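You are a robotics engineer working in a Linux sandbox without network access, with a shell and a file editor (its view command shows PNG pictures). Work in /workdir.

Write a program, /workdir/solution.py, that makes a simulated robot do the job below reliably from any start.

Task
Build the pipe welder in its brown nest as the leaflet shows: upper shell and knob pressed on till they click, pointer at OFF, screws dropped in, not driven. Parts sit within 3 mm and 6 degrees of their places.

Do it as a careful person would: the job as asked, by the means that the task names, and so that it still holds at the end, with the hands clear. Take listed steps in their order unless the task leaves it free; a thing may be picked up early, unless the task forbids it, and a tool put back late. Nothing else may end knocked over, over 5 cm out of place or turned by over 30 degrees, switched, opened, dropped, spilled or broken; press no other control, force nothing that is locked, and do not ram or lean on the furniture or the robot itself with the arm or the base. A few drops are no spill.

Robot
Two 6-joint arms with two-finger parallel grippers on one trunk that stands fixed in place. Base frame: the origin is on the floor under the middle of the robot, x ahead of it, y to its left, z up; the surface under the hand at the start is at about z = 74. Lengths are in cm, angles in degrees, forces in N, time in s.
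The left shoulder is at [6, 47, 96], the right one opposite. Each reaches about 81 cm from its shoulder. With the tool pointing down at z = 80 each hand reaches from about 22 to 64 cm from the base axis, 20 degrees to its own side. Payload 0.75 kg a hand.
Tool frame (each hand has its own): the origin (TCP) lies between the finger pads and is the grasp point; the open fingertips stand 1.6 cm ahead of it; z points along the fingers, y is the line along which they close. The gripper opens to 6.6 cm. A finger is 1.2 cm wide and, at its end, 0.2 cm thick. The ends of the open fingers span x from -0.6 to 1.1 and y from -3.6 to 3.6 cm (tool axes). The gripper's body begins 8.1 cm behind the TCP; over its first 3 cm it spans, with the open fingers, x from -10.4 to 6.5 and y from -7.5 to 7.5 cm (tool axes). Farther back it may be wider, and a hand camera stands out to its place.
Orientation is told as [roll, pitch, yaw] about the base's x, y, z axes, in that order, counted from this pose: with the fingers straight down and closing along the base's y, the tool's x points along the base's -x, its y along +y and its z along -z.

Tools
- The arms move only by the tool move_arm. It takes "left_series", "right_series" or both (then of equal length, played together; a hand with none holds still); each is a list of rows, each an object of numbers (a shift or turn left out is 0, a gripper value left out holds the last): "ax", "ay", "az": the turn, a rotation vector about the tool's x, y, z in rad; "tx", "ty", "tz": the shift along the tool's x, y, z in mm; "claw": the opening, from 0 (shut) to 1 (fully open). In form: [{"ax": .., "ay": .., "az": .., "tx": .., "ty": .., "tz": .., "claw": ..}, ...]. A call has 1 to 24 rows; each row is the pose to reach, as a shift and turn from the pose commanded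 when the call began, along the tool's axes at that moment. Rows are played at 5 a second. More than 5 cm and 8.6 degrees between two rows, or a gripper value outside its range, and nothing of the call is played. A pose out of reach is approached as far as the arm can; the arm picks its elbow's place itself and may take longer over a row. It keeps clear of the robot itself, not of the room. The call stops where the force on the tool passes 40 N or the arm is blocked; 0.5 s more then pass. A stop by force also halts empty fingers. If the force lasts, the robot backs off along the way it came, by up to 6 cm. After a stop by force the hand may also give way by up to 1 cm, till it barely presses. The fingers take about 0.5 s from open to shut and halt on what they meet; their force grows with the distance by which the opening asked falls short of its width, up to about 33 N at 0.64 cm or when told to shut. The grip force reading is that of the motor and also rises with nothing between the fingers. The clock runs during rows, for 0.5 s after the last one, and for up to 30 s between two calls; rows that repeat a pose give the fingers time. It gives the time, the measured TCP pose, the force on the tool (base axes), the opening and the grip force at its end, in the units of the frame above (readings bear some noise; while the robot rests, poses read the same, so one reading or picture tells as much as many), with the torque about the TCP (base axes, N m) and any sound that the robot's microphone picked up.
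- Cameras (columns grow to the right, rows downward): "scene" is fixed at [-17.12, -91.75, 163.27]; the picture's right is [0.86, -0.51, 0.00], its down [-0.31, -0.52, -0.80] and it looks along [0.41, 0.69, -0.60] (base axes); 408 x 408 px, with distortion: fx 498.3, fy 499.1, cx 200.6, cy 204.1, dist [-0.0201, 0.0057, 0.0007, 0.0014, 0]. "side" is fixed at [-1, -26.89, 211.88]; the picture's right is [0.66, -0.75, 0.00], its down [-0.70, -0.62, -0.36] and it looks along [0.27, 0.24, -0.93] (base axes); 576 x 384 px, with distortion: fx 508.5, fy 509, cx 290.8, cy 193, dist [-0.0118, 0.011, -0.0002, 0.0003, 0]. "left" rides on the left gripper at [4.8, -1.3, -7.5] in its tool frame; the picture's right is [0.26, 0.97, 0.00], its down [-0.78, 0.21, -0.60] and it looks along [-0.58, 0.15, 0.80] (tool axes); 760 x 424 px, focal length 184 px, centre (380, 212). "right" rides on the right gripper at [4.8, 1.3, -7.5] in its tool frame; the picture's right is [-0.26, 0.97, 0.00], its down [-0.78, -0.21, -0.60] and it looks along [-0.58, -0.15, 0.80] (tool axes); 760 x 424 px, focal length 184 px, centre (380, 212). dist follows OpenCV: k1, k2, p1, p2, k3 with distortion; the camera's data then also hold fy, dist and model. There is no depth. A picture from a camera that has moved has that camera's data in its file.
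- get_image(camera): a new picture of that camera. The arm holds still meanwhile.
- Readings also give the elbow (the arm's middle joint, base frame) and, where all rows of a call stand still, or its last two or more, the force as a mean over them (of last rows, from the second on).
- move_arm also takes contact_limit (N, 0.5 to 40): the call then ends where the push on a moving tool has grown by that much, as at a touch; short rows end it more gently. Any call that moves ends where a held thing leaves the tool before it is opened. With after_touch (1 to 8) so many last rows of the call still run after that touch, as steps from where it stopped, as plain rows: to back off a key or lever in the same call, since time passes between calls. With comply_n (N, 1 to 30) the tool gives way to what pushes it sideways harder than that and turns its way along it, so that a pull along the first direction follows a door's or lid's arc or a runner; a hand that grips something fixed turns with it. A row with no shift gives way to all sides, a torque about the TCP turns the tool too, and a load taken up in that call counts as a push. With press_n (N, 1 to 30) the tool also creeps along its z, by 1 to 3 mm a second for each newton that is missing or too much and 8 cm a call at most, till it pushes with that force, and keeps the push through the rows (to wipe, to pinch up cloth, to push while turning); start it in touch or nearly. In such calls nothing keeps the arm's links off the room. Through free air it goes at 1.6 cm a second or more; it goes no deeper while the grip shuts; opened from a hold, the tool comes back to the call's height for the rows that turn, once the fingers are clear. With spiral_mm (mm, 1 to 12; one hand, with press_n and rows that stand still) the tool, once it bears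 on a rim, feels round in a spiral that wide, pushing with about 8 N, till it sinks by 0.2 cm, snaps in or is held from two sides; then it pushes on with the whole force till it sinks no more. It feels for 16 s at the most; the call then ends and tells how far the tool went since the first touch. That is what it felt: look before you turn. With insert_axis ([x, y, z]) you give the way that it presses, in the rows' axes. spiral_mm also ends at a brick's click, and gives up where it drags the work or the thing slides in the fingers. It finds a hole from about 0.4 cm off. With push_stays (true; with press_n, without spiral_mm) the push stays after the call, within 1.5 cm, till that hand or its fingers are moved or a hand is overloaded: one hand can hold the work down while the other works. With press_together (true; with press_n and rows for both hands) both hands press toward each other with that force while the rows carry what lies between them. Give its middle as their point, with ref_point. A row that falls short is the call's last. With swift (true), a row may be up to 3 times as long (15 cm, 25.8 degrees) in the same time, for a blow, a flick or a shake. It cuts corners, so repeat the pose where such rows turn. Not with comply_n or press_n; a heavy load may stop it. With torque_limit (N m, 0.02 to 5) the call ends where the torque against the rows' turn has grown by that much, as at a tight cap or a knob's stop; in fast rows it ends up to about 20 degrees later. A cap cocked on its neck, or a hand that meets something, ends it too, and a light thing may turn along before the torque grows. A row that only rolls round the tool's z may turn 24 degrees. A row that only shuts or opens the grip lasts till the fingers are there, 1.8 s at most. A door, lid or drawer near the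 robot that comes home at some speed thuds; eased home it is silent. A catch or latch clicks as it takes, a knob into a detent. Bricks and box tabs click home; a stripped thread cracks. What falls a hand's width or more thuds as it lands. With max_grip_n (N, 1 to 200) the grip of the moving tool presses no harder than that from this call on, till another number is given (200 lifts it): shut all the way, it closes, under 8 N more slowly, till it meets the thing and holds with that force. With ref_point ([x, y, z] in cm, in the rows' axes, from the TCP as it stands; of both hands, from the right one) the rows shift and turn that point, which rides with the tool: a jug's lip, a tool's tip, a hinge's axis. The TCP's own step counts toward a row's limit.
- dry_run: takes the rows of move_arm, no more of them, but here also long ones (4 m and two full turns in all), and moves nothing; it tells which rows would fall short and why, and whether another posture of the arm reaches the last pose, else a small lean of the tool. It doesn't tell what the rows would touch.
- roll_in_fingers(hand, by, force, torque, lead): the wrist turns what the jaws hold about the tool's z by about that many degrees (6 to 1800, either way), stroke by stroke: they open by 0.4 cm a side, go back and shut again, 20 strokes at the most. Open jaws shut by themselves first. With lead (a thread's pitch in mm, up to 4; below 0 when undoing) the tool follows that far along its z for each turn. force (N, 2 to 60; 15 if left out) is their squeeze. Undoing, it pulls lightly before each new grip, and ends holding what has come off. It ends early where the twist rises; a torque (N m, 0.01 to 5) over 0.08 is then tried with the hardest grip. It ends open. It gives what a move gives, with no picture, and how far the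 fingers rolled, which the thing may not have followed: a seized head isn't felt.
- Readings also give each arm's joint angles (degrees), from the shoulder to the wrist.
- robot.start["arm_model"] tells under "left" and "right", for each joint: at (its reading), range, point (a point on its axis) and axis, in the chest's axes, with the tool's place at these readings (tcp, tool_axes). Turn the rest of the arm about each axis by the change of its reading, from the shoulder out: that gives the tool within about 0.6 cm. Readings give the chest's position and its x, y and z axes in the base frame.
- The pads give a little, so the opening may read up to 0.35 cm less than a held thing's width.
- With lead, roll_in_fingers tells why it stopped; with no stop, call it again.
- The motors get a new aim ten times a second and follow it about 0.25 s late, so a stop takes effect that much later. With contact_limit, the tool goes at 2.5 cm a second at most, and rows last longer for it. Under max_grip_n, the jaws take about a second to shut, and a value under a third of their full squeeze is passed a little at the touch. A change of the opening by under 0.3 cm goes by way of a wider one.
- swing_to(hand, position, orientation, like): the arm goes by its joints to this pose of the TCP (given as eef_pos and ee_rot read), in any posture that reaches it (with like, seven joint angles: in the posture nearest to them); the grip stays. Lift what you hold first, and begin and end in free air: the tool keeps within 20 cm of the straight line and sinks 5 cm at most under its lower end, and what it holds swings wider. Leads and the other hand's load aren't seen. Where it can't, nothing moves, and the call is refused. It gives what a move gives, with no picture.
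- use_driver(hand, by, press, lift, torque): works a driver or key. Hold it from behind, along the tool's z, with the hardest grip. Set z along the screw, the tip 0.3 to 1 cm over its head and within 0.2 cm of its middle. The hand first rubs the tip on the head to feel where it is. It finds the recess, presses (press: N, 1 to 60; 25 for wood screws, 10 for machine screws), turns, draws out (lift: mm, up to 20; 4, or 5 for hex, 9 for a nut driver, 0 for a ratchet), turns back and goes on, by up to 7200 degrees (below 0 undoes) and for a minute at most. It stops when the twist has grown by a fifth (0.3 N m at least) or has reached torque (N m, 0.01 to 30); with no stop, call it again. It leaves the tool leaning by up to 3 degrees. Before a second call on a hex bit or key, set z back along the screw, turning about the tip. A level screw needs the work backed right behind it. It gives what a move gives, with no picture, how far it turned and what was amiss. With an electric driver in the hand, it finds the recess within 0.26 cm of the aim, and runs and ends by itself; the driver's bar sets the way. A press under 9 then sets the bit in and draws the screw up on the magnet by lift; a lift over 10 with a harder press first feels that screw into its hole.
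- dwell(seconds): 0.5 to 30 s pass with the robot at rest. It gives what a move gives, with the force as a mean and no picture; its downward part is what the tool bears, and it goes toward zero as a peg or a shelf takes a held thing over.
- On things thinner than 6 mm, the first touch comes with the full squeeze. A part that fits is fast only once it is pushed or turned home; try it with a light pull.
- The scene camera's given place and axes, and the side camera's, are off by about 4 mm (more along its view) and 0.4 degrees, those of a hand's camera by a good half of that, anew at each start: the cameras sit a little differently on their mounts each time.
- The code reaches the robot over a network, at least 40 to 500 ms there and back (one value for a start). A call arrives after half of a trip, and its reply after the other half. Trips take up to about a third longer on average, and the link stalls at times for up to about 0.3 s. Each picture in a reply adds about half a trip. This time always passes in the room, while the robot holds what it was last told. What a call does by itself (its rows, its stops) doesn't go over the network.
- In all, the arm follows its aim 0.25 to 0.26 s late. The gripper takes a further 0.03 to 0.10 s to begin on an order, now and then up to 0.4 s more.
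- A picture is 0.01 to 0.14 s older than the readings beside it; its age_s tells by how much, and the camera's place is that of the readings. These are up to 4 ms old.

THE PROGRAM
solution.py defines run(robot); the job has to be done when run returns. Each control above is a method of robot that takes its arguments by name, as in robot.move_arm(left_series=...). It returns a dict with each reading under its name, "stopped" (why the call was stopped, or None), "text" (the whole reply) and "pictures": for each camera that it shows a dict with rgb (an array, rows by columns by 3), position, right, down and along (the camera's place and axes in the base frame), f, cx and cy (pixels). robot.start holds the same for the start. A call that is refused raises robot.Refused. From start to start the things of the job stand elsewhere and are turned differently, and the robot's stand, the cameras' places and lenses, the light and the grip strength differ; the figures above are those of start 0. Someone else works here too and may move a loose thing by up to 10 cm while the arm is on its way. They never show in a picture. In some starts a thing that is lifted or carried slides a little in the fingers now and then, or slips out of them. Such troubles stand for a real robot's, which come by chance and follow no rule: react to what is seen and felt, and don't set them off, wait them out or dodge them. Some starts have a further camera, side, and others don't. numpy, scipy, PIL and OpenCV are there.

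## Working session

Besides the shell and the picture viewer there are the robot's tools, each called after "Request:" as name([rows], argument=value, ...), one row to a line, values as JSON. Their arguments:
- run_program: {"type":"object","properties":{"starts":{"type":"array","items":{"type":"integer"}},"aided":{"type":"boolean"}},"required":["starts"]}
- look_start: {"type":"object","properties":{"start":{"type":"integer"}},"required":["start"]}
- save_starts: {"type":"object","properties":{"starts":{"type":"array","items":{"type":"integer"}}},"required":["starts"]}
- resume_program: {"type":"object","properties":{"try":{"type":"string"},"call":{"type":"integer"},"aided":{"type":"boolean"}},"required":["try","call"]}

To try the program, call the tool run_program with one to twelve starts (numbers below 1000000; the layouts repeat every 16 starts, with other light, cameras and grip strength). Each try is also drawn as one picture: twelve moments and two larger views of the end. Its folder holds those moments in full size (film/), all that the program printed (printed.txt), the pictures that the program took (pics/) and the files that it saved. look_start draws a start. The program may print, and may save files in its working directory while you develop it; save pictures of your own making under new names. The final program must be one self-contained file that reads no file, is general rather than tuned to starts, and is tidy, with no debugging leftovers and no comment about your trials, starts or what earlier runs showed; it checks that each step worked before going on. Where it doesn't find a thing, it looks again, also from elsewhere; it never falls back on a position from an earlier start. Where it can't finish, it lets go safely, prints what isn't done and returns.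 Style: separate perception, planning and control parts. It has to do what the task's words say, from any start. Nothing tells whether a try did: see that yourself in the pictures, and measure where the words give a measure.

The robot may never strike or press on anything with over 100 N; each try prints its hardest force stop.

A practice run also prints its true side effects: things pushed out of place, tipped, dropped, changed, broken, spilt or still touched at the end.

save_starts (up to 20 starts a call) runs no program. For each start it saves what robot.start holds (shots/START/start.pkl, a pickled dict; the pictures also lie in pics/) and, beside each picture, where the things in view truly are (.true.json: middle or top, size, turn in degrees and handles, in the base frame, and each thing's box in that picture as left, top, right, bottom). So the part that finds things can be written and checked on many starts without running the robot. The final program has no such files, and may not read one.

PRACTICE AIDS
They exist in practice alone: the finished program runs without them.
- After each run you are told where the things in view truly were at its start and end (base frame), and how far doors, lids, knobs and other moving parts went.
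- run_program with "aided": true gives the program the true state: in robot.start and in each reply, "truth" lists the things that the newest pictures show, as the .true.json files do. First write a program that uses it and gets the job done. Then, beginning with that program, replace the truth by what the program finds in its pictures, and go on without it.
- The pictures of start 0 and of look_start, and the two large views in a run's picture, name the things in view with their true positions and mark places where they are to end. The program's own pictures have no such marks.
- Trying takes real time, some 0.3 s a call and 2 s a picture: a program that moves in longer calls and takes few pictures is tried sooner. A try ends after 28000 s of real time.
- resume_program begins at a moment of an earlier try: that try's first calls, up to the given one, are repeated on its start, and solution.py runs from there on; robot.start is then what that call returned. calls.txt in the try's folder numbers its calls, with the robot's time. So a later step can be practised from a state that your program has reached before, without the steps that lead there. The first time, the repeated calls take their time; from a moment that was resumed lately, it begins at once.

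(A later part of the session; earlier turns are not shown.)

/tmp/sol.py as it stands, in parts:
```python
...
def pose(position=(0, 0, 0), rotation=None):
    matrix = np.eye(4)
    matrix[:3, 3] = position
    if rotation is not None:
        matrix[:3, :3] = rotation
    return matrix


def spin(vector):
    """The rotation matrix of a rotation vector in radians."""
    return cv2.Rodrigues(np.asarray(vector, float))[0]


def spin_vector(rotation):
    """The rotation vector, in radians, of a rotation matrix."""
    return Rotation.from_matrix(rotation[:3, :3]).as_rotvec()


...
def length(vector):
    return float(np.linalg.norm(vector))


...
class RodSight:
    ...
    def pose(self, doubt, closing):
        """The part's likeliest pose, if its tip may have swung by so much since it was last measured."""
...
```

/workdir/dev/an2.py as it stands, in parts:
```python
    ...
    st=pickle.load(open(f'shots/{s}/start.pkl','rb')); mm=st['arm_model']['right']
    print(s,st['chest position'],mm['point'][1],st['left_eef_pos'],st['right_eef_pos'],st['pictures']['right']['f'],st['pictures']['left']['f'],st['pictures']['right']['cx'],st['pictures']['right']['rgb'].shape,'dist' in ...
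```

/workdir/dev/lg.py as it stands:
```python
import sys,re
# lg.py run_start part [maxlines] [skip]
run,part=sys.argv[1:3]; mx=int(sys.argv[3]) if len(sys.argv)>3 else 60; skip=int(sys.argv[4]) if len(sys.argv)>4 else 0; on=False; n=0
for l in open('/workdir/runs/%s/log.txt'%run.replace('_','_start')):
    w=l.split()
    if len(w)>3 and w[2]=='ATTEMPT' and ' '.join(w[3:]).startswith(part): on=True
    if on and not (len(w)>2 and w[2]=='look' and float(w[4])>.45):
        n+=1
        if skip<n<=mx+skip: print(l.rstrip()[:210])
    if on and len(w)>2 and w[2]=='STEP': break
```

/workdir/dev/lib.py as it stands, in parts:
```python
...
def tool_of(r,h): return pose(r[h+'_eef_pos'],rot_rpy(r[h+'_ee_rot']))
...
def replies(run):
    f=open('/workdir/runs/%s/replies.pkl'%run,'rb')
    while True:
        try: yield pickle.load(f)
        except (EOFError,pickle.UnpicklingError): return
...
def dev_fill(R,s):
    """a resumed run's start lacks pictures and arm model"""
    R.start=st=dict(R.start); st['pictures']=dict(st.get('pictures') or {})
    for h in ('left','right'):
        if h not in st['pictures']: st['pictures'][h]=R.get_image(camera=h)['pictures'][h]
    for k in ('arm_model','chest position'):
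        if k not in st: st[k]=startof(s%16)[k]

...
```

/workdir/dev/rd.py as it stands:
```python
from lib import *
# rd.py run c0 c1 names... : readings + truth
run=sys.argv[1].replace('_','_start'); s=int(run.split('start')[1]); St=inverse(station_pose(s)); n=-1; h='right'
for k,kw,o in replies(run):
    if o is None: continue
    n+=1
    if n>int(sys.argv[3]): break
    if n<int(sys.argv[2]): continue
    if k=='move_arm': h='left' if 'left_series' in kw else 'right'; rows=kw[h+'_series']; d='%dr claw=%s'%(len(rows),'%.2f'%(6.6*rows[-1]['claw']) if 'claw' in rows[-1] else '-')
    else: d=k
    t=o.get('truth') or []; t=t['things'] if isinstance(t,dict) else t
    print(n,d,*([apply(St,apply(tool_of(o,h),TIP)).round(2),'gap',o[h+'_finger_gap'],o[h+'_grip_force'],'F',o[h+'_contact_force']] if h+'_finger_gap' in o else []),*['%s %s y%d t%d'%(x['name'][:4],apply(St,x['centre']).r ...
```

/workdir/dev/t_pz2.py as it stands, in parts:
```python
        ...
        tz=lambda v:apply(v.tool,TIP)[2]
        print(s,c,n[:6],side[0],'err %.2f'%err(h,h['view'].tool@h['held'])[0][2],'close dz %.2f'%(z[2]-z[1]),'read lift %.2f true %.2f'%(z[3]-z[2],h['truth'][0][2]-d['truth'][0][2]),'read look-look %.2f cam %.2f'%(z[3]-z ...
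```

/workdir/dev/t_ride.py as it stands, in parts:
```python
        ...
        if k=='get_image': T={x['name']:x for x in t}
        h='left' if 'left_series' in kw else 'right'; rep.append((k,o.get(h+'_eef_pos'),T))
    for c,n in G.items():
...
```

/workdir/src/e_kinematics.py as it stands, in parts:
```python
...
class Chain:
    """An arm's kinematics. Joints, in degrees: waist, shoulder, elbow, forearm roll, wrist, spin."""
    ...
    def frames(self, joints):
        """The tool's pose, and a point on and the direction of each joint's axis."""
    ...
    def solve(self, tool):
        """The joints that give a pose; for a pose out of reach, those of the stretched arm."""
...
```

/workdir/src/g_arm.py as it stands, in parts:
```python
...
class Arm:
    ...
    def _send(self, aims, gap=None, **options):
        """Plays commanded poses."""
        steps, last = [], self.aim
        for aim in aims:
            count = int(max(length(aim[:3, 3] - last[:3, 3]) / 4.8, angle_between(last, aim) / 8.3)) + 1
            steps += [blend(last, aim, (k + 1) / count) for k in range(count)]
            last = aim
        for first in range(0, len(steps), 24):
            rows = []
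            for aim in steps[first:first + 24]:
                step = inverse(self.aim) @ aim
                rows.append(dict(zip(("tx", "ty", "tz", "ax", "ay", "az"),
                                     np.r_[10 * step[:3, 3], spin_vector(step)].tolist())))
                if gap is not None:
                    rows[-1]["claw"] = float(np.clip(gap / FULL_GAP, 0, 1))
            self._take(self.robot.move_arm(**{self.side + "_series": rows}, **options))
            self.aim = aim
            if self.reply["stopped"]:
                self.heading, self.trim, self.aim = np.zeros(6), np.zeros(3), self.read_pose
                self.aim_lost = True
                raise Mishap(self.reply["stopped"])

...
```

View /workdir/v/a.png

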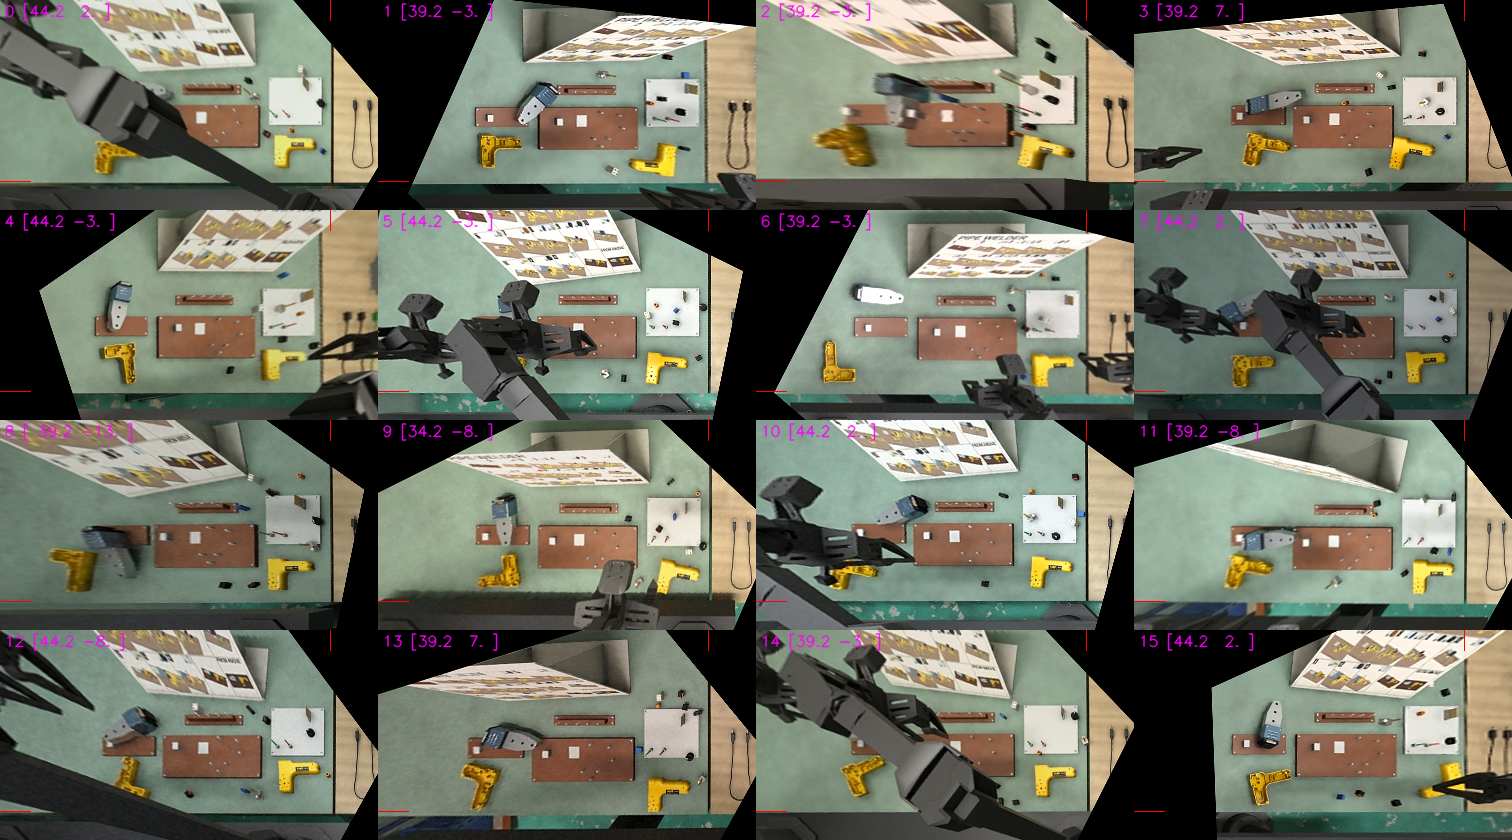

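```bash
cd /workdir; python dev/lg.py 025_21 heat 45; echo; python dev/lg.py 025_30 heat 50
```

```text
929 c464 ATTEMPT heater unit 0
942 c469 close heater unit sc 69.6 q 0.74 sup 0.65 [-0.2 0.0 0.6|-0.6 -0.2 0.1] lean 1 #123
942 c469 PLAN heater unit left 5.38 16 0 True 10.25
948 c471 measure heater unit 0.78 418 [-0.1 0.2 0.0|0.2 0.0 -0.2] #124
948 c471 shows heater unit 0.73 of 62.4
957 c475 grip heater unit [-0.08 -0.00 -0.04] 5.45 32.30 5.60
959 c477 held heater unit 0.69 452 [0.1 -0.2 0.5|-0.4 0.5 -0.4]  #125
965 c479 measure lower shell 0.52 48 [0.1 0.4 -0.3|-0.1 -0.0 0.6] #126
965 c479 held heater unit 0.61 453 [0.1 -0.0 -0.1|-0.0 0.2 0.1]  #127
987 c490 TRY heater unit no (0.4 1.6 4.7 F-1) land (1.2 1.9 -7.3 F8) ease (1.4 2.0 -7.2 F8) sweep (1.2 1.7 -7.4 F6) raster (1.9 2.7 -6.9 F6)
988 c492 measure lower shell 0.41 29 [-0.2 -0.0 0.0|-0.0 -0.0 -0.1] #128
988 c492 held heater unit 0.64 451 [-0.8 0.0 1.8|0.1 -3.4 0.1]  #129
1002 c499 TRY heater unit IN (1.4 -0.3 3.0 F-0) land (1.0 0.5 -11.9 F2)
1002 c500 held heater unit 0.68 452 [-0.1 0.0 0.1|-0.0 -0.2 -0.0]  #130
1002 c500 in (0.9 0.7 -11.7 F2) 0.42
1009 c506 down (2.1 1.2 -11.7 F7)
1012 c508 open 6.58 6.60 0.10 0.40
1015 c511 measure heater unit 0.69 409 [2.6 -0.5 1.0|-0.1 0.4 -1.4] #131
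1015 c511 measure heater unit 0.57 412 [2.0 0.7 -1.1|1.0 1.0 -1.1] #132
1015 c511 measure heater unit 0.30 425 [0.5 -0.3 0.3|0.9 0.5 -0.9] #133
1015 c511 ATTEMPT heater unit 1
1024 c515 measure heater unit 0.62 753 [2.2 -0.5 0.8|-0.2 0.1 -1.6] #134
1024 c515 measure heater unit 0.55 762 [1.7 -0.1 -1.7|-0.0 0.6 -1.7] #135
1024 c515 measure heater unit 0.38 739 [0.8 -1.2 -1.4|-4.7 0.3 -2.8] #136
1024 c515 close heater unit sc 54.3 q 0.67 sup 0.59 [0.6 0.0 0.3|-0.2 -2.1 -0.0] lean 2 #137
1024 c515 PLAN heater unit left 5.38 16 0 True 9.92
1029 c517 measure heater unit 0.65 421 [0.3 -0.1 0.1|-0.0 -0.0 -0.0] #138
1029 c517 shows heater unit 0.57 of 59.1
1037 c521 grip heater unit [-0.06 0.03 -0.05] 5.45 32.00 3.10
1039 c523 held heater unit 0.65 455 [-0.1 -0.3 0.1|-0.2 0.3 -0.5]  #139
1042 c524 STOPPED stopped in row 6 (left hand): the force on the tool passed its limit at 40 N (the readings are from after the
1042 c524 MISHAP stopped in row 6 (left hand): the force on the tool passed its limit at 40 N (the readings are from after the stop); the commanded pose is now the measured one
1042 c524 ATTEMPT heater unit 2
1056 c532 open 6.58 6.60 0.00 -0.80
1067 c537 measure heater unit 0.10 725 [0.5 0.5 -0.3|0.6 0.3 -0.6] #140
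1067 c537 measure heater unit 0.10 720 [0.3 0.0 0.1|0.5 0.1 0.2] #141
1067 c537 measure heater unit 0.10 710 [0.4 1.0 0.0|2.8 0.2 -0.1] #142
1067 c537 close heater unit sc 61.5 q 0.68 sup 0.57 [3.1 -0.7 1.7|-1.0 -0.3 -0.3] lean 1 #143
1067 c537 PLAN heater unit left 5.38 16 0 True 10.36
1072 c539 measure heater unit 0.73 420 [-0.1 0.0 -0.1|-0.1 0.1 -0.3] #144
1072 c539 shows heater unit 0.72 of 59.8
1084 c545 grip heater unit [-0.03 -0.04 0.03] 5.45 32.80 4.50
1087 c547 held heater unit 0.68 453 [-0.3 -0.0 0.3|0.1 0.6 0.1]  #145
1091 c549 measure lower shell 0.28 25 [0.2 -0.0 0.0|-0.0 0.0 0.1] #146
1091 c549 held heater unit 0.60 453 [0.1 -0.1 -0.0|0.3 0.1 0.0]  #147

621 c365 ATTEMPT heater unit 0
633 c370 close heater unit sc 41.6 q 0.60 sup 0.64 [0.6 0.5 0.5|0.8 -1.2 0.3] lean 7 #103
633 c370 PLAN heater unit left 5.38 0 0 True 7.49
639 c372 measure heater unit 0.74 466 [-0.1 -0.1 -0.1|-0.2 0.1 -0.2] #104
639 c372 shows heater unit 0.47 of 75.6
647 c377 grip heater unit [0.03 -0.05 0.09] 5.47 20.80 4.50
649 c379 held heater unit 0.74 485 [-0.5 0.1 0.2|0.1 -0.4 0.2]  #105
652 c381 measure lower shell 0.53 122 [0.2 0.2 0.0|-0.0 -0.0 0.1] #106
652 c381 held heater unit 0.69 488 [-0.0 -0.0 0.0|0.0 0.1 0.1]  #107
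668 c390 TRY heater unit IN (0.9 -0.7 4.2 F-1) land (1.8 0.2 -1.9 F9) ease (1.8 0.2 -1.9 F6) sweep (-0.3 -0.9 -7.4 F0) raster (0.5 -0.3 -9.7 F-0)
668 c391 held heater unit 0.71 508 [-0.9 0.0 1.1|-0.2 -2.7 -0.1]  #108
668 c391 in (1.1 -0.2 -6.9 F-0) 2.15
674 c396 wiggle (1.8 0.7 -9.9 F10)
678 c398 wiggle (1.7 0.6 -10.1 F9)
680 c399 wiggle (1.5 0.4 -10.1 F12)
680 c399 down (1.5 0.4 -10.1 F12)
682 c401 measure lower shell 0.54 103 [0.1 -0.2 0.1|0.0 0.0 0.0] #109
682 c401 held heater unit 0.71 485 [0.7 -0.0 -1.0|0.0 1.8 -0.1]  #110
692 c408 TRY heater unit IN (-1.4 -0.5 0.1 F-2) land (-0.3 -0.5 -12.8 F2)
692 c409 held heater unit 0.72 487 [-0.2 0.0 0.2|-0.1 -0.5 -0.0]  #111
692 c409 in (-0.1 -0.4 -12.2 F2) 0.67
692 c409 down (-0.1 -0.4 -12.2 F2)
694 c411 open 6.58 6.60 0.00 -0.40
696 c414 measure heater unit 0.42 419 [0.8 -0.5 0.6|2.8 0.8 0.2] #112
696 c414 measure heater unit 0.68 430 [0.9 -2.8 0.6|-2.9 1.2 0.6] #113
696 c414 measure heater unit 0.52 438 [0.4 -1.2 -0.5|-1.4 1.1 0.9] #114
696 c414 ATTEMPT heater unit 1
704 c418 measure heater unit 0.65 749 [1.0 -2.2 4.2|-3.0 0.5 0.5] #115
704 c418 measure heater unit 0.66 734 [0.9 -2.1 0.6|-3.1 0.7 0.5] #116
704 c418 measure heater unit 0.59 739 [0.5 -1.6 -1.8|-2.9 1.0 0.4] #117
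704 c418 close heater unit sc 54.4 q 0.61 sup 0.62 [-0.2 0.9 1.3|-0.7 -0.7 -0.2] lean 4 #118
704 c418 PLAN heater unit left 5.38 0 0 True 2.26
708 c420 measure heater unit 0.69 477 [0.1 -0.4 -0.0|-0.3 -0.5 -0.0] #119
708 c420 shows heater unit 0.56 of 71.8
713 c423 grip heater unit [-0.01 -0.05 -0.03] 5.47 20.50 5.60
715 c425 held heater unit 0.70 483 [-0.3 0.2 0.6|-0.0 -0.3 0.5]  #120
717 c427 measure lower shell 0.52 134 [-0.1 0.1 -0.0|-0.0 -0.0 -0.0] #121
717 c427 held heater unit 0.71 486 [0.0 -0.0 -0.1|-0.0 0.0 0.0]  #122
727 c434 TRY heater unit IN (-0.3 -0.8 1.4 F-2) land (0.4 -0.7 -11.2 F-1)
727 c435 held heater unit 0.74 484 [-0.4 0.0 0.5|-0.1 -1.1 -0.1]  #123
727 c435 in (0.8 -0.6 -10.1 F-1) 0.54
731 c439 down (1.0 0.0 -11.9 F7)
733 c441 open 6.58 6.60 0.00 0.20
736 c444 measure heater unit 0.39 425 [1.4 0.8 0.6|2.9 1.7 1.3] #124
736 c444 measure heater unit 0.71 442 [1.0 -1.3 0.4|-2.6 3.2 1.4] #125
736 c444 measure heater unit 0.55 441 [0.5 0.5 -0.3|-0.8 1.8 2.4] #126
736 c444 ATTEMPT heater unit 2
744 c448 measure heater unit 0.62 749 [1.2 -1.0 4.2|-2.4 3.1 1.5] #127
744 c448 measure heater unit 0.64 728 [0.7 -1.0 0.6|-2.6 4.0 1.4] #128
744 c448 measure heater unit 0.58 731 [0.2 -0.5 -1.7|-2.4 4.5 1.3] #129
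```

```bash
cd /workdir/dev; python rd.py 025_21 495 526 heat lower | cut -c1-220; echo;  python rd.py 025_30 400 446 heat lower | cut -c1-220; grep TRUTH ../runs/02[45]_start*/log.txt | grep heater | cut -c1-150
```

```text
495 6r claw=- [-3.67  2.8   4.89] gap 5.45 32.5 F [2.8, -2.7, -0.3] lowe [8.3 0.  1.9] y-1 t0 heat [-6.6  2.8  4.4] y0 t1
496 3r claw=- [-3.73  2.76  4.44] gap 5.45 32.1 F [-6.7, 6.9, -1.5] lowe [8.3 0.  1.9] y-1 t0 heat [-6.7  2.7  4. ] y0 t1
497 3r claw=- [-3.66  2.84  4.22] gap 5.45 32.2 F [-0.3, 1.7, -1.2] lowe [8.3 0.  1.9] y-1 t0 heat [-6.6  2.8  3.7] y0 t1
498 3r claw=- [-3.65  2.91  3.87] gap 5.45 32.2 F [-0.2, 0.6, -0.5] lowe [8.3 0.  1.9] y-1 t0 heat [-6.6  2.9  3.4] y0 t1
499 3r claw=- [-3.72  2.89  3.39] gap 5.45 32.2 F [3.5, -3.6, 2.5] lowe [8.3 0.  1.9] y0 t0 heat [-6.7  2.8  2.9] y0 t1
500 get_image lowe [8.3 0.  1.9] y0 t0 heat [-6.7  2.8  2.9] y0 t1
501 2r claw=- [-3.67  2.94  3.37] gap 5.45 32.3 F [3.7, -3.2, 3.6] lowe [8.3 0.  1.9] y0 t0 heat [-6.6  2.9  2.9] y0 t0
502 1r claw=- [-3.67  2.94  3.37] gap 5.45 32.1 F [-2.8, 3.4, 4.2] lowe [8.3 0.  1.9] y0 t0 heat [-6.6  2.9  2.9] y0 t0
503 2r claw=- [-3.67  2.95  3.37] gap 5.45 32.1 F [-1.5, 3.4, 3.8] lowe [8.3 0.  1.9] y-1 t0 heat [-6.6  2.9  2.9] y0 t0
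504 2r claw=- [-3.63  2.97  3.37] gap 5.45 32.0 F [-10.9, 11.8, 4.8] lowe [8.3 0.  1.9] y-1 t0 heat [-6.6  2.9  2.9] y0 t0
505 1r claw=- [-3.62  2.98  3.37] gap 5.45 32.4 F [-4.1, 5.0, 5.7] lowe [8.3 0.  1.9] y-1 t0 heat [-6.6  2.9  2.9] y0 t0
506 1r claw=- [-3.61  2.99  3.36] gap 5.45 32.4 F [-5.5, 6.8, 7.1] lowe [8.3 0.  1.9] y-1 t0 heat [-6.6  3.   2.9] y-1 t0
507 1r claw=- [-3.62  3.07  3.98] gap 5.45 32.0 F [-12.1, 12.7, -2.8] lowe [8.3 0.  1.9] y-1 t0 heat [-6.6  3.1  3.5] y-1 t1
508 1r claw=6.58 [-3.51  3.19  4.14] gap 6.6 0.1 F [-4.9, 5.5, 0.4] lowe [8.3 0.  1.9] y-1 t0 heat [-6.6  3.   2.9] y-2 t0
509 6r claw=- [-3.24  3.54  7.29] gap 6.6 0.0 F [6.3, -5.9, -2.9] lowe [8.3 0.  1.9] y-1 t0 heat [-6.6  3.   2.9] y-2 t0
510 1r claw=6.60 [-3.24  3.55  7.33] gap 6.6 0.2 F [5.9, -6.0, -2.7] lowe [8.3 0.  1.9] y-1 t0 heat [-6.6  3.   2.9] y-2 t0
511 get_image lowe [8.3 0.  1.9] y-1 t0 heat [-6.6  3.   2.9] y-2 t0
512 15r claw=6.60 [-6.99  0.87 12.67] gap 6.6 0.0 F [7.7, -8.1, -1.7] lowe [8.3 0.  1.9] y-1 t0 heat [-6.6  3.   2.9] y-2 t0
513 get_image lowe [8.3 0.  1.9] y-1 t0 heat [-6.6  3.   2.9] y-2 t0
514 15r claw=6.60 [-8.06  2.43 12.74] gap 6.6 0.0 F [-1.5, 0.7, 0.1] lowe [8.3 0.  1.9] y-1 t0 heat [-6.6  3.   2.9] y-2 t0
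515 get_image lowe [8.3 0.  1.9] y-1 t0 heat [-6.6  3.   2.9] y-2 t0
516 7r claw=6.28 [-3.71  2.98  6.27] gap 6.3 0.1 F [0.6, -1.6, 1.9] lowe [8.3 0.  1.9] y-1 t0 heat [-6.6  3.   2.9] y-2 t0
517 get_image lowe [8.3 0.  1.9] y-1 t0 heat [-6.6  3.   2.9] y-2 t0
518 7r claw=6.28 [-3.68  2.96  3.4 ] gap 6.3 0.1 F [0.7, 0.2, 1.6] lowe [8.3 0.  1.9] y-1 t0 heat [-6.6  3.   2.9] y-2 t0
519 6r claw=6.28 [-3.79  3.16  3.44] gap 6.3 0.1 F [2.0, -2.1, 0.8] lowe [8.3 0.  1.9] y-1 t0 heat [-6.6  3.   2.9] y-2 t0
520 1r claw=5.28 [-3.8   3.13  3.41] gap 5.48 13.1 F [-8.2, 7.3, 1.6] lowe [8.3 0.  1.9] y-1 t0 heat [-6.7  3.1  2.9] y-2 t0
521 1r claw=0.00 [-3.8   3.13  3.41] gap 5.45 32.0 F [-5.0, 6.0, 3.1] lowe [8.3 0.  1.9] y-1 t0 heat [-6.7  3.1  2.9] y-2 t0
522 7r claw=- [-4.12  2.62  3.93] gap 5.48 32.5 F [17.5, -19.6, -17.6] lowe [8.1 0.  2. ] y1 t2 heat [-6.9  2.5  3.4] y1 t2
523 get_image lowe [8.1 0.  2.1] y1 t3 heat [-6.9  2.5  3.6] y1 t2
524 9r claw=- [-5.06  1.93  5.19] gap 5.45 32.7 F [-5.8, 5.1, -4.1] lowe [ 7.  -0.2  2.6] y3 t8 heat [-8.   1.8  4.9] y2 t6
525 6r claw=- [-4.92  2.25  8.4 ] gap 5.45 32.6 F [1.7, -2.1, -7.9] lowe [ 7.  -0.2  2.6] y3 t8 heat [-7.8  2.1  8.1] y2 t6
526 swing_to [-4.96  2.18  8.5 ] gap 5.45 32.8 F [-7.5, 8.9, -3.8] lowe [ 7.  -0.2  2.6] y3 t8 heat [-7.8  2.1  8.2] y2 t6

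400 6r claw=- [-3.43  2.73  4.86] gap 5.47 20.8 F [8.3, -11.5, -6.8] lowe [8.2 0.  1.9] y0 t0 heat [-6.5  2.8  4.9] y1 t1
401 get_image lowe [8.2 0.  1.9] y0 t0 heat [-6.5  2.8  4.9] y1 t1
402 6r claw=- [-3.78  2.67  4.11] gap 5.47 20.4 F [5.0, -4.1, -0.6] lowe [8.2 0.  1.9] y0 t0 heat [-6.9  2.8  4.2] y1 t1
403 6r claw=- [-3.55  2.73  4.84] gap 5.47 20.1 F [0.0, -0.1, -0.5] lowe [8.2 0.  1.9] y0 t0 heat [-6.6  2.9  5. ] y1 t1
404 6r claw=- [-3.77  2.59  4.12] gap 5.47 20.7 F [-8.7, 10.9, -2.4] lowe [8.2 0.  1.9] y0 t0 heat [-6.9  2.7  4.3] y1 t1
405 3r claw=- [-3.72  2.63  4.1 ] gap 5.47 20.6 F [-3.5, 4.5, 1.4] lowe [8.2 0.  1.9] y0 t0 heat [-6.8  2.8  4.2] y1 t1
406 3r claw=- [-3.62  2.63  3.68] gap 5.47 20.5 F [1.8, -0.6, -1.5] lowe [8.2 0.  1.9] y0 t0 heat [-6.7  2.8  3.8] y1 t1
407 3r claw=- [-3.61  2.62  3.24] gap 5.47 20.6 F [0.8, -0.9, -0.5] lowe [8.2 0.  1.9] y0 t0 heat [-6.7  2.8  3.4] y1 t1
408 3r claw=- [-3.66  2.58  2.82] gap 5.47 20.8 F [3.9, -4.3, 2.5] lowe [8.2 0.  1.9] y0 t0 heat [-6.8  2.7  3. ] y1 t1
409 get_image lowe [8.2 0.  1.9] y0 t0 heat [-6.8  2.7  3. ] y1 t1
410 1r claw=- [-3.43  2.78  3.95] gap 5.47 20.4 F [-7.6, 11.9, -2.3] lowe [8.3 0.  1.9] y-1 t0 heat [-6.5  2.9  4.1] y1 t1
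411 1r claw=6.58 [-3.36  2.81  3.75] gap 6.6 0.0 F [5.3, -6.9, -0.4] lowe [8.3 0.  1.9] y-1 t0 heat [-6.6  2.9  3.2] y0 t3
412 6r claw=- [-2.74  3.32  8.4 ] gap 6.6 0.0 F [-5.3, 7.2, -0.5] lowe [8.3 0.  1.9] y-1 t0 heat [-6.6  2.9  3.2] y0 t3
413 1r claw=6.60 [-2.73  3.32  8.4 ] gap 6.6 0.0 F [-4.7, 6.2, -0.2] lowe [8.3 0.  1.9] y-1 t0 heat [-6.6  2.9  3.2] y0 t3
414 get_image lowe [8.3 0.  1.9] y-1 t0 heat [-6.6  2.9  3.2] y0 t3
415 15r claw=6.60 [-6.11  1.42 12.68] gap 6.6 0.0 F [9.2, -11.7, -0.2] lowe [8.3 0.  1.9] y-1 t0 heat [-6.6  2.9  3.2] y0 t3
416 get_image lowe [8.3 0.  1.9] y-1 t0 heat [-6.6  2.9  3.2] y0 t3
417 16r claw=6.60 [-7.35  3.   13.23] gap 6.6 0.2 F [5.4, -7.2, -1.5] lowe [8.3 0.  1.9] y-1 t0 heat [-6.6  2.9  3.2] y0 t3
418 get_image lowe [8.3 0.  1.9] y-1 t0 heat [-6.6  2.9  3.2] y0 t3
419 7r claw=6.28 [-3.67  2.77  6.05] gap 6.29 0.0 F [1.7, -1.6, 2.5] lowe [8.3 0.  1.9] y-1 t0 heat [-6.6  2.9  3.2] y0 t3
420 get_image lowe [8.3 0.  1.9] y-1 t0 heat [-6.6  2.9  3.2] y0 t3
421 7r claw=6.28 [-3.46  2.83  3.51] gap 6.29 0.2 F [0.7, -2.3, 2.2] lowe [8.3 0.  1.9] y-1 t0 heat [-6.6  2.9  3.2] y0 t3
422 1r claw=5.28 [-3.46  2.82  3.49] gap 5.5 6.5 F [2.0, -0.7, 5.3] lowe [8.3 0.  1.9] y-1 t0 heat [-6.6  2.9  3.2] y1 t3
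423 1r claw=0.00 [-3.46  2.82  3.49] gap 5.47 20.5 F [0.4, -1.0, 5.6] lowe [8.3 0.  1.9] y-1 t0 heat [-6.6  2.9  3.2] y1 t3
424 7r claw=- [-3.76  2.55  6.21] gap 5.47 20.5 F [0.6, -1.9, -8.1] lowe [8.2 0.  1.9] y0 t0 heat [-6.8  2.7  5.9] y1 t3
425 get_image lowe [8.2 0.  1.9] y0 t0 heat [-6.8  2.7  5.9] y1 t3
426 8r claw=- [-4.02  2.58  4.62] gap 5.47 20.5 F [0.6, -1.0, -0.8] lowe [8.2 0.  1.9] y0 t0 heat [-7.1  2.7  4.5] y0 t1
427 get_image lowe [8.2 0.  1.9] y0 t0 heat [-7.1  2.7  4.5] y0 t1
428 6r claw=- [-3.97  2.51  4.43] gap 5.47 20.6 F [0.2, 1.6, -0.5] lowe [8.2 0.  1.9] y0 t0 heat [-7.1  2.7  4.3] y1 t0
429 6r claw=- [-3.68  2.56  4.3 ] gap 5.47 20.8 F [-5.7, 5.8, -1.7] lowe [8.2 0.  1.9] y0 t0 heat [-6.8  2.7  4.2] y1 t1
430 6r claw=- [-3.63  2.54  4.4 ] gap 5.47 20.7 F [-7.9, 10.0, -2.1] lowe [8.2 0.  1.9] y0 t0 heat [-6.7  2.7  4.3] y1 t1
431 3r claw=- [-3.61  2.53  4.28] gap 5.47 20.2 F [-1.9, 2.7, -0.4] lowe [8.2 0.  1.9] y0 t0 heat [-6.7  2.7  4.2] y1 t1
432 3r claw=- [-3.62  2.5   3.87] gap 5.47 20.4 F [-1.1, 2.6, -0.7] lowe [8.2 0.  1.9] y0 t0 heat [-6.7  2.7  3.8] y1 t1
433 3r claw=- [-3.55  2.56  3.53] gap 5.47 20.5 F [1.0, -1.6, -0.3] lowe [8.3 0.  1.9] y0 t0 heat [-6.7  2.7  3.4] y1 t1
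434 3r claw=- [-3.57  2.55  3.13] gap 5.47 20.5 F [0.9, -0.2, -1.2] lowe [8.3 0.  1.9] y0 t0 heat [-6.7  2.7  3. ] y1 t1
435 get_image lowe [8.3 0.  1.9] y0 t0 heat [-6.7  2.7  3. ] y1 t1
436 3r claw=- [-3.57  2.58  2.97] gap 5.47 20.1 F [0.2, -0.7, 1.4] lowe [8.3 0.  1.9] y0 t0 heat [-6.7  2.7  2.9] y1 t1
437 2r claw=- [-3.56  2.59  2.94] gap 5.47 20.7 F [-0.1, 0.9, 4.6] lowe [8.3 0.  1.9] y0 t0 heat [-6.7  2.7  2.9] y1 t0
438 1r claw=- [-3.56  2.59  2.94] gap 5.47 20.6 F [-2.0, 1.8, 5.8] lowe [8.3 0.  1.9] y0 t0 heat [-6.7  2.7  2.9] y1 t0
439 1r claw=- [-3.54  2.6   2.94] gap 5.47 20.7 F [-1.1, 2.3, 7.2] lowe [8.3 0.  1.9] y0 t0 heat [-6.7  2.7  2.9] y1 t0
440 1r claw=- [-3.42  2.83  4.02] gap 5.47 20.8 F [-7.8, 9.2, -2.1] lowe [8.3 0.  1.9] y-1 t0 heat [-6.5  3.   3.9] y1 t1
441 1r claw=6.58 [-3.4   2.85  4.05] gap 6.6 0.0 F [0.4, -0.1, 0.2] lowe [8.3 0.  1.9] y-1 t0 heat [-6.7  3.   3.2] y1 t5
442 6r claw=- [-2.86  3.32  7.92] gap 6.6 0.0 F [-4.9, 7.2, -2.2] lowe [8.3 0.  1.9] y-1 t0 heat [-6.7  3.   3.2] y1 t5
443 1r claw=6.60 [-2.85  3.32  7.94] gap 6.6 0.1 F [-5.5, 6.7, -1.2] lowe [8.3 0.  1.9] y-1 t0 heat [-6.7  3.   3.2] y1 t5
444 get_image lowe [8.3 0.  1.9] y-1 t0 heat [-6.7  3.   3.2] y1 t5
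445 15r claw=6.60 [-6.35  1.51 12.75] gap 6.6 0.1 F [6.7, -9.6, -0.7] lowe [8.3 0.  1.9] y-1 t0 heat [-6.7  3.   3.2] y1 t5
446 get_image lowe [8.3 0.  1.9] y-1 t0 heat [-6.7  3.   3.2] y1 t5
../runs/024_start16/log.txt:1444 c732 TRUTH heater unit [-0.05 -0.12 0.06] yaw 0 tilt 0 
../runs/024_start17/log.txt:1042 c559 TRUTH heater unit [0.00 -0.08 0.02] yaw 0 tilt 0 
../runs/024_start24/log.txt:2879 c1600 TRUTH heater unit [-0.13 0.05 0.12] yaw -1 tilt 1 
../runs/024_start26/log.txt:2128 c1158 TRUTH heater unit [-0.17 -0.16 0.12] yaw 0 tilt 0 
../runs/024_start28/log.txt:1939 c1163 TRUTH heater unit [0.02 0.11 0.04] yaw -1 tilt 0 
../runs/024_start29/log.txt:1919 c944 TRUTH heater unit [-0.05 -0.02 0.08] yaw 0 tilt 0 
../runs/025_start18/log.txt:1455 c840 TRUTH heater unit [0.12 -0.01 0.07] yaw 0 tilt 0 
../runs/025_start21/log.txt:1299 c646 TRUTH heater unit [0.23 -0.01 1.37] yaw 0 tilt 11 
../runs/025_start22/log.txt:1255 c626 TRUTH heater unit [0.11 0.06 0.07] yaw 0 tilt 0 
../runs/025_start23/log.txt:1066 c626 TRUTH heater unit [-0.04 -0.10 0.08] yaw 0 tilt 0 
../runs/025_start27/log.txt:795 c437 TRUTH heater unit [-0.06 -0.08 0.08] yaw 0 tilt 0 
../runs/025_start30/log.txt:895 c560 TRUTH heater unit [0.05 0.02 0.08] yaw 0 tilt 0 
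../runs/025_start31/log.txt:1366 c771 TRUTH heater unit [0.10 0.08 0.07] yaw 0 tilt 0 
```

```bash
cd /workdir/dev; cat ../src/e_kinematics.py; cat > t_stiff.py <<'E'
from lib import *
out={}
for run in sys.argv[1:]:
    it=replies(run); st=next(it)[2]; last=dict(st)
    ch={h:Chain(st['arm_model'][h],st['chest position']) for h in ('left','right')}
    D={'left':[],'right':[]}
    for k,kw,o in it:
        if o is None or 'left_eef_pos' not in o: continue
        if k=='move_arm' and not o['stopped']:
            h='left' if 'left_series' in kw else 'right'; r=kw[h+'_series'][-1]
            step=pose(np.array([r['tx'],r['ty'],r['tz']])/10,spin([r['ax'],r['ay'],r['az']]))
            if length(step[:3,3])<1.2 and length(spin_vector(step))<.05:
                a,b=tool_of(last,h),tool_of(o,h); c=ch[h]; qa,qb=c.solve(a),c.solve(b); qc=c.solve(a@step)
                tool,pts,axes=c.frames(qb)
                def tq(x): return np.array([ax@(np.cross((tool[:3,3]-p)/100,x[h+'_contact_force'])+x[h+'_moment']) for p,ax in zip(pts,axes)])
                D[h].append(np.r_[qc-qb,tq(o)-tq(last)])
        last=dict(o); last.pop('pictures',None)
    for h in D:
        d=np.array(D[h]); 
        if len(d)<10: continue
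        k=(d[:,:6]*d[:,6:]).sum(0)/(d[:,6:]**2).sum(0)
        print(run,h,len(d),'deg/Nm',k.round(2),'res',(d[:,:6]-k*d[:,6:]).std(0).round(2),'of',d[:,:6].std(0).round(2))
E
python t_stiff.py 025_start21 025_start30 025_start22 025_start27 025_start18
```

```text
# ======================================================================================
# Control: the arms
# ======================================================================================

DOWN = np.diag([-1.0, 1.0, -1.0, 1.0])


def about_y(angle):
    c, s = np.cos(angle), np.sin(angle)
    return np.array([[c, 0, s], [0, 1, 0], [-s, 0, c]])


def about_z(angle):
    c, s = np.cos(angle), np.sin(angle)
    return np.array([[c, -s, 0], [s, c, 0], [0, 0, 1]])


class Chain:
    """An arm's kinematics. Joints, in degrees: waist, shoulder, elbow, forearm roll, wrist, spin."""

    MARGINS = np.array([5, 1.5, 5, 10, 4, 8])

    def __init__(self, model, chest):
        points = np.array(model["point"]) + np.round(chest)
        self.shoulder = points[1]
        upper = points[3] - points[1]
        self.upper, self.fore = length(upper), length(points[5] - points[3])
        self.hand = length(np.array(model["tcp"]) + np.round(chest) - points[5])
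        self.crook = np.arctan2(length(upper[:2]), upper[2]) - np.radians(model["at"][1])
        self.limits = np.array(model["range"])[[0, 1, 3, 4, 5, 6]]

    def frames(self, joints):
        """The tool's pose, and a point on and the direction of each joint's axis."""
        q = np.radians(joints)
        waist = about_z(q[0])
        elbow = self.shoulder + self.upper * (waist @ about_y(q[1] + self.crook))[:, 2]
        fore = waist @ about_y(q[1] + q[2])
        wrist = elbow + self.fore * fore[:, 2]
        rolled = fore @ about_z(q[3])
        tool = rolled @ about_y(q[4]) @ about_z(q[5])
        points = np.array([self.shoulder, self.shoulder, elbow, wrist, wrist, wrist])
        axes = np.array([UP, waist[:, 1], waist[:, 1], fore[:, 2], rolled[:, 1], tool[:, 2]])
        return pose(wrist + self.hand * tool[:, 2], tool), points, axes

    def forward(self, joints):
        return self.frames(joints)[0]

    def jacobian(self, joints):
        """The tool's shift (cm) and turn (rad) for one degree of each joint."""
        tool, points, axes = self.frames(joints)
        return np.radians(np.vstack([np.cross(axes, tool[:3, 3] - points).T, axes.T]))

    def stretch(self, tool):
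        """How much nearer than its full reach the wrist stays to the shoulder."""
        return self.upper + self.fore - length(tool[:3, 3] - self.hand * tool[:3, 2] - self.shoulder)

    def solve(self, tool):
        """The joints that give a pose; for a pose out of reach, those of the stretched arm."""
        wrist = tool[:3, 3] - self.hand * tool[:3, 2] - self.shoulder
        cosine = (wrist @ wrist - self.upper ** 2 - self.fore ** 2) / (2 * self.upper * self.fore)
        bend = np.arccos(np.clip(cosine, -1, 1))
        waist = np.arctan2(wrist[1], wrist[0])
        upper = np.arctan2(length(wrist[:2]), wrist[2]) - np.arctan2(
            self.fore * np.sin(bend), self.upper + self.fore * np.cos(bend))
        rest = (about_z(waist) @ about_y(upper + bend)).T @ tool[:3, :3]
        return np.degrees([waist, upper - self.crook, bend + self.crook, np.arctan2(rest[1, 2], rest[0, 2]),
                           np.arccos(np.clip(rest[2, 2], -1, 1)), np.arctan2(rest[2, 1], -rest[2, 0])])

    def reaches(self, tool, spare=0.8):
        """Whether a pose lies well inside the arm's range."""
        joints = self.solve(tool)
        inside = (joints > self.limits[:, 0] + self.MARGINS).all() and (joints < self.limits[:, 1] - self.MARGINS).all()
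        return bool(inside and self.stretch(tool) > spare and joints[4] > 15 and abs(joints[3]) < 100)

    def bearing(self, point):
        return float(np.degrees(np.arctan2(point[1] - self.shoulder[1], point[0] - self.shoulder[0])))


class Calibration:
    """Where a hand truly is for a reading of its motors, as learned from its pictures.

    The unknowns are six joint offsets, a shift and two tilts of the shoulder, and a shift of the fingers.
    """

    SPREAD = np.array([2.0, 0.4, 0.5, 2.5, 2.0, 3.5, 1.5, 1.5, 0.3, 0.1, 0.1, 0.06, 0.06, 0.08])
    SCATTER = np.linalg.inv(belief(0.03, 0.04))

    def __init__(self, chain):
        self.chain = chain
        self.forget()

    def forget(self):
        self.state, self.covariance = np.zeros(len(self.SPREAD)), np.diag(self.SPREAD ** 2)
        self.sightings = []

    def base(self):
        tilt = spin(np.radians(np.r_[self.state[9:11], 0]))
        return pose(self.chain.shoulder + self.state[6:9], tilt) @ pose(-self.chain.shoulder)

    def tool(self, joints):
        return self.base() @ self.chain.forward(joints + self.state[:6]) @ pose(self.state[11:])

    def joints(self, tool):
        return self.chain.solve(inverse(self.base()) @ tool @ pose(-self.state[11:])) - self.state[:6]

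    def effects(self, joints):
        """The tool's pose, and how each unknown nudges it."""
        tool = self.tool(joints)
        tilts = np.radians(np.c_[np.cross(np.eye(3)[:2], tool[:3, 3] - self.chain.shoulder), np.eye(3)[:2]]).T
        return tool, np.hstack([self.chain.jacobian(joints + self.state[:6]), np.eye(6)[:, :3], tilts,
                                np.eye(6)[:, :3] @ tool[:3, :3]])

    def doubt(self, joints):
        """The covariance of the tool's pose."""
        effects = self.effects(joints)[1]
        return effects @ self.covariance @ effects.T + self.SCATTER

    def learn(self, joints, tool, information):
        """Takes in a pose that a picture showed, and solves anew; sightings that disagree count less."""
        weight = np.linalg.inv(np.linalg.inv(information + 1e-6 * np.eye(6)) + self.SCATTER)
        self.sightings = self.sightings[:20] + self.sightings[20:][-19:] + [(joints, tool, weight)]
        for attempt in range(3 if len(self.sightings) < 6 else 1):
            total = np.diag(self.SPREAD ** -2.0)
            pull = -total @ self.state
            for joints, seen, weight in self.sightings:
                expected, effects = self.effects(joints)
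                miss = difference(expected, seen)
                trust = 1 if len(self.sightings) < 6 and attempt == 0 else 1 / (1 + miss @ weight @ miss / 40)
                total = total + trust * effects.T @ weight @ effects
                pull = pull + trust * effects.T @ weight @ miss
            self.covariance = np.linalg.inv(total)
            self.state = self.state + self.covariance @ pull
025_start21 left 98 deg/Nm [-0.02 -0.04  0.03 -0.22 -0.12 -2.5 ] res [0.09 0.26 0.42 0.13 0.37 0.17] of [0.09 0.28 0.43 0.14 0.41 0.21]
025_start21 right 369 deg/Nm [-0.03 -0.04 -0.06 -0.41 -0.06 -2.69] res [0.1  0.31 0.36 0.21 0.31 0.32] of [0.1  0.32 0.37 0.22 0.32 0.35]
025_start30 left 152 deg/Nm [ 0.01 -0.02 -0.03 -0.27 -0.05 -1.5 ] res [0.06 0.31 0.34 0.47 0.36 0.5 ] of [0.06 0.31 0.34 0.47 0.36 0.51]
025_start30 right 220 deg/Nm [-0.03 -0.07 -0.09 -0.05 -0.09 -1.03] res [0.08 0.32 0.22 0.13 0.26 0.19] of [0.08 0.33 0.24 0.13 0.27 0.2 ]
025_start22 left 63 deg/Nm [-0.01 -0.03 -0.02 -0.22 -0.09 -1.75] res [0.13 0.23 0.38 0.13 0.34 0.17] of [0.13 0.24 0.38 0.14 0.35 0.18]
025_start22 right 257 deg/Nm [-0.03 -0.06 -0.06 -0.1  -0.11  0.22] res [0.08 0.25 0.18 0.12 0.22 0.15] of [0.08 0.26 0.2  0.12 0.23 0.15]
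025_start27 left 21 deg/Nm [-0.   -0.08 -0.08 -0.17 -0.03  0.42] res [0.07 0.15 0.23 0.09 0.22 0.15] of [0.07 0.21 0.27 0.1  0.22 0.15]
025_start27 right 324 deg/Nm [-0.02 -0.11 -0.04 -0.12 -0.19 -0.35] res [0.08 0.26 0.22 0.13 0.25 0.18] of [0.08 0.28 0.22 0.14 0.27 0.18]
025_start18 left 70 deg/Nm [ 0.01 -0.02 -0.02  0.15 -0.13  0.88] res [0.06 0.17 0.31 0.21 0.23 0.24] of [0.06 0.17 0.31 0.21 0.26 0.25]
025_start18 right 484 deg/Nm [-0.05 -0.09 -0.04 -0.18 -0.2  -1.4 ] res [0.09 0.27 0.25 0.14 0.27 0.21] of [0.09 0.3  0.25 0.15 0.3  0.21]
```

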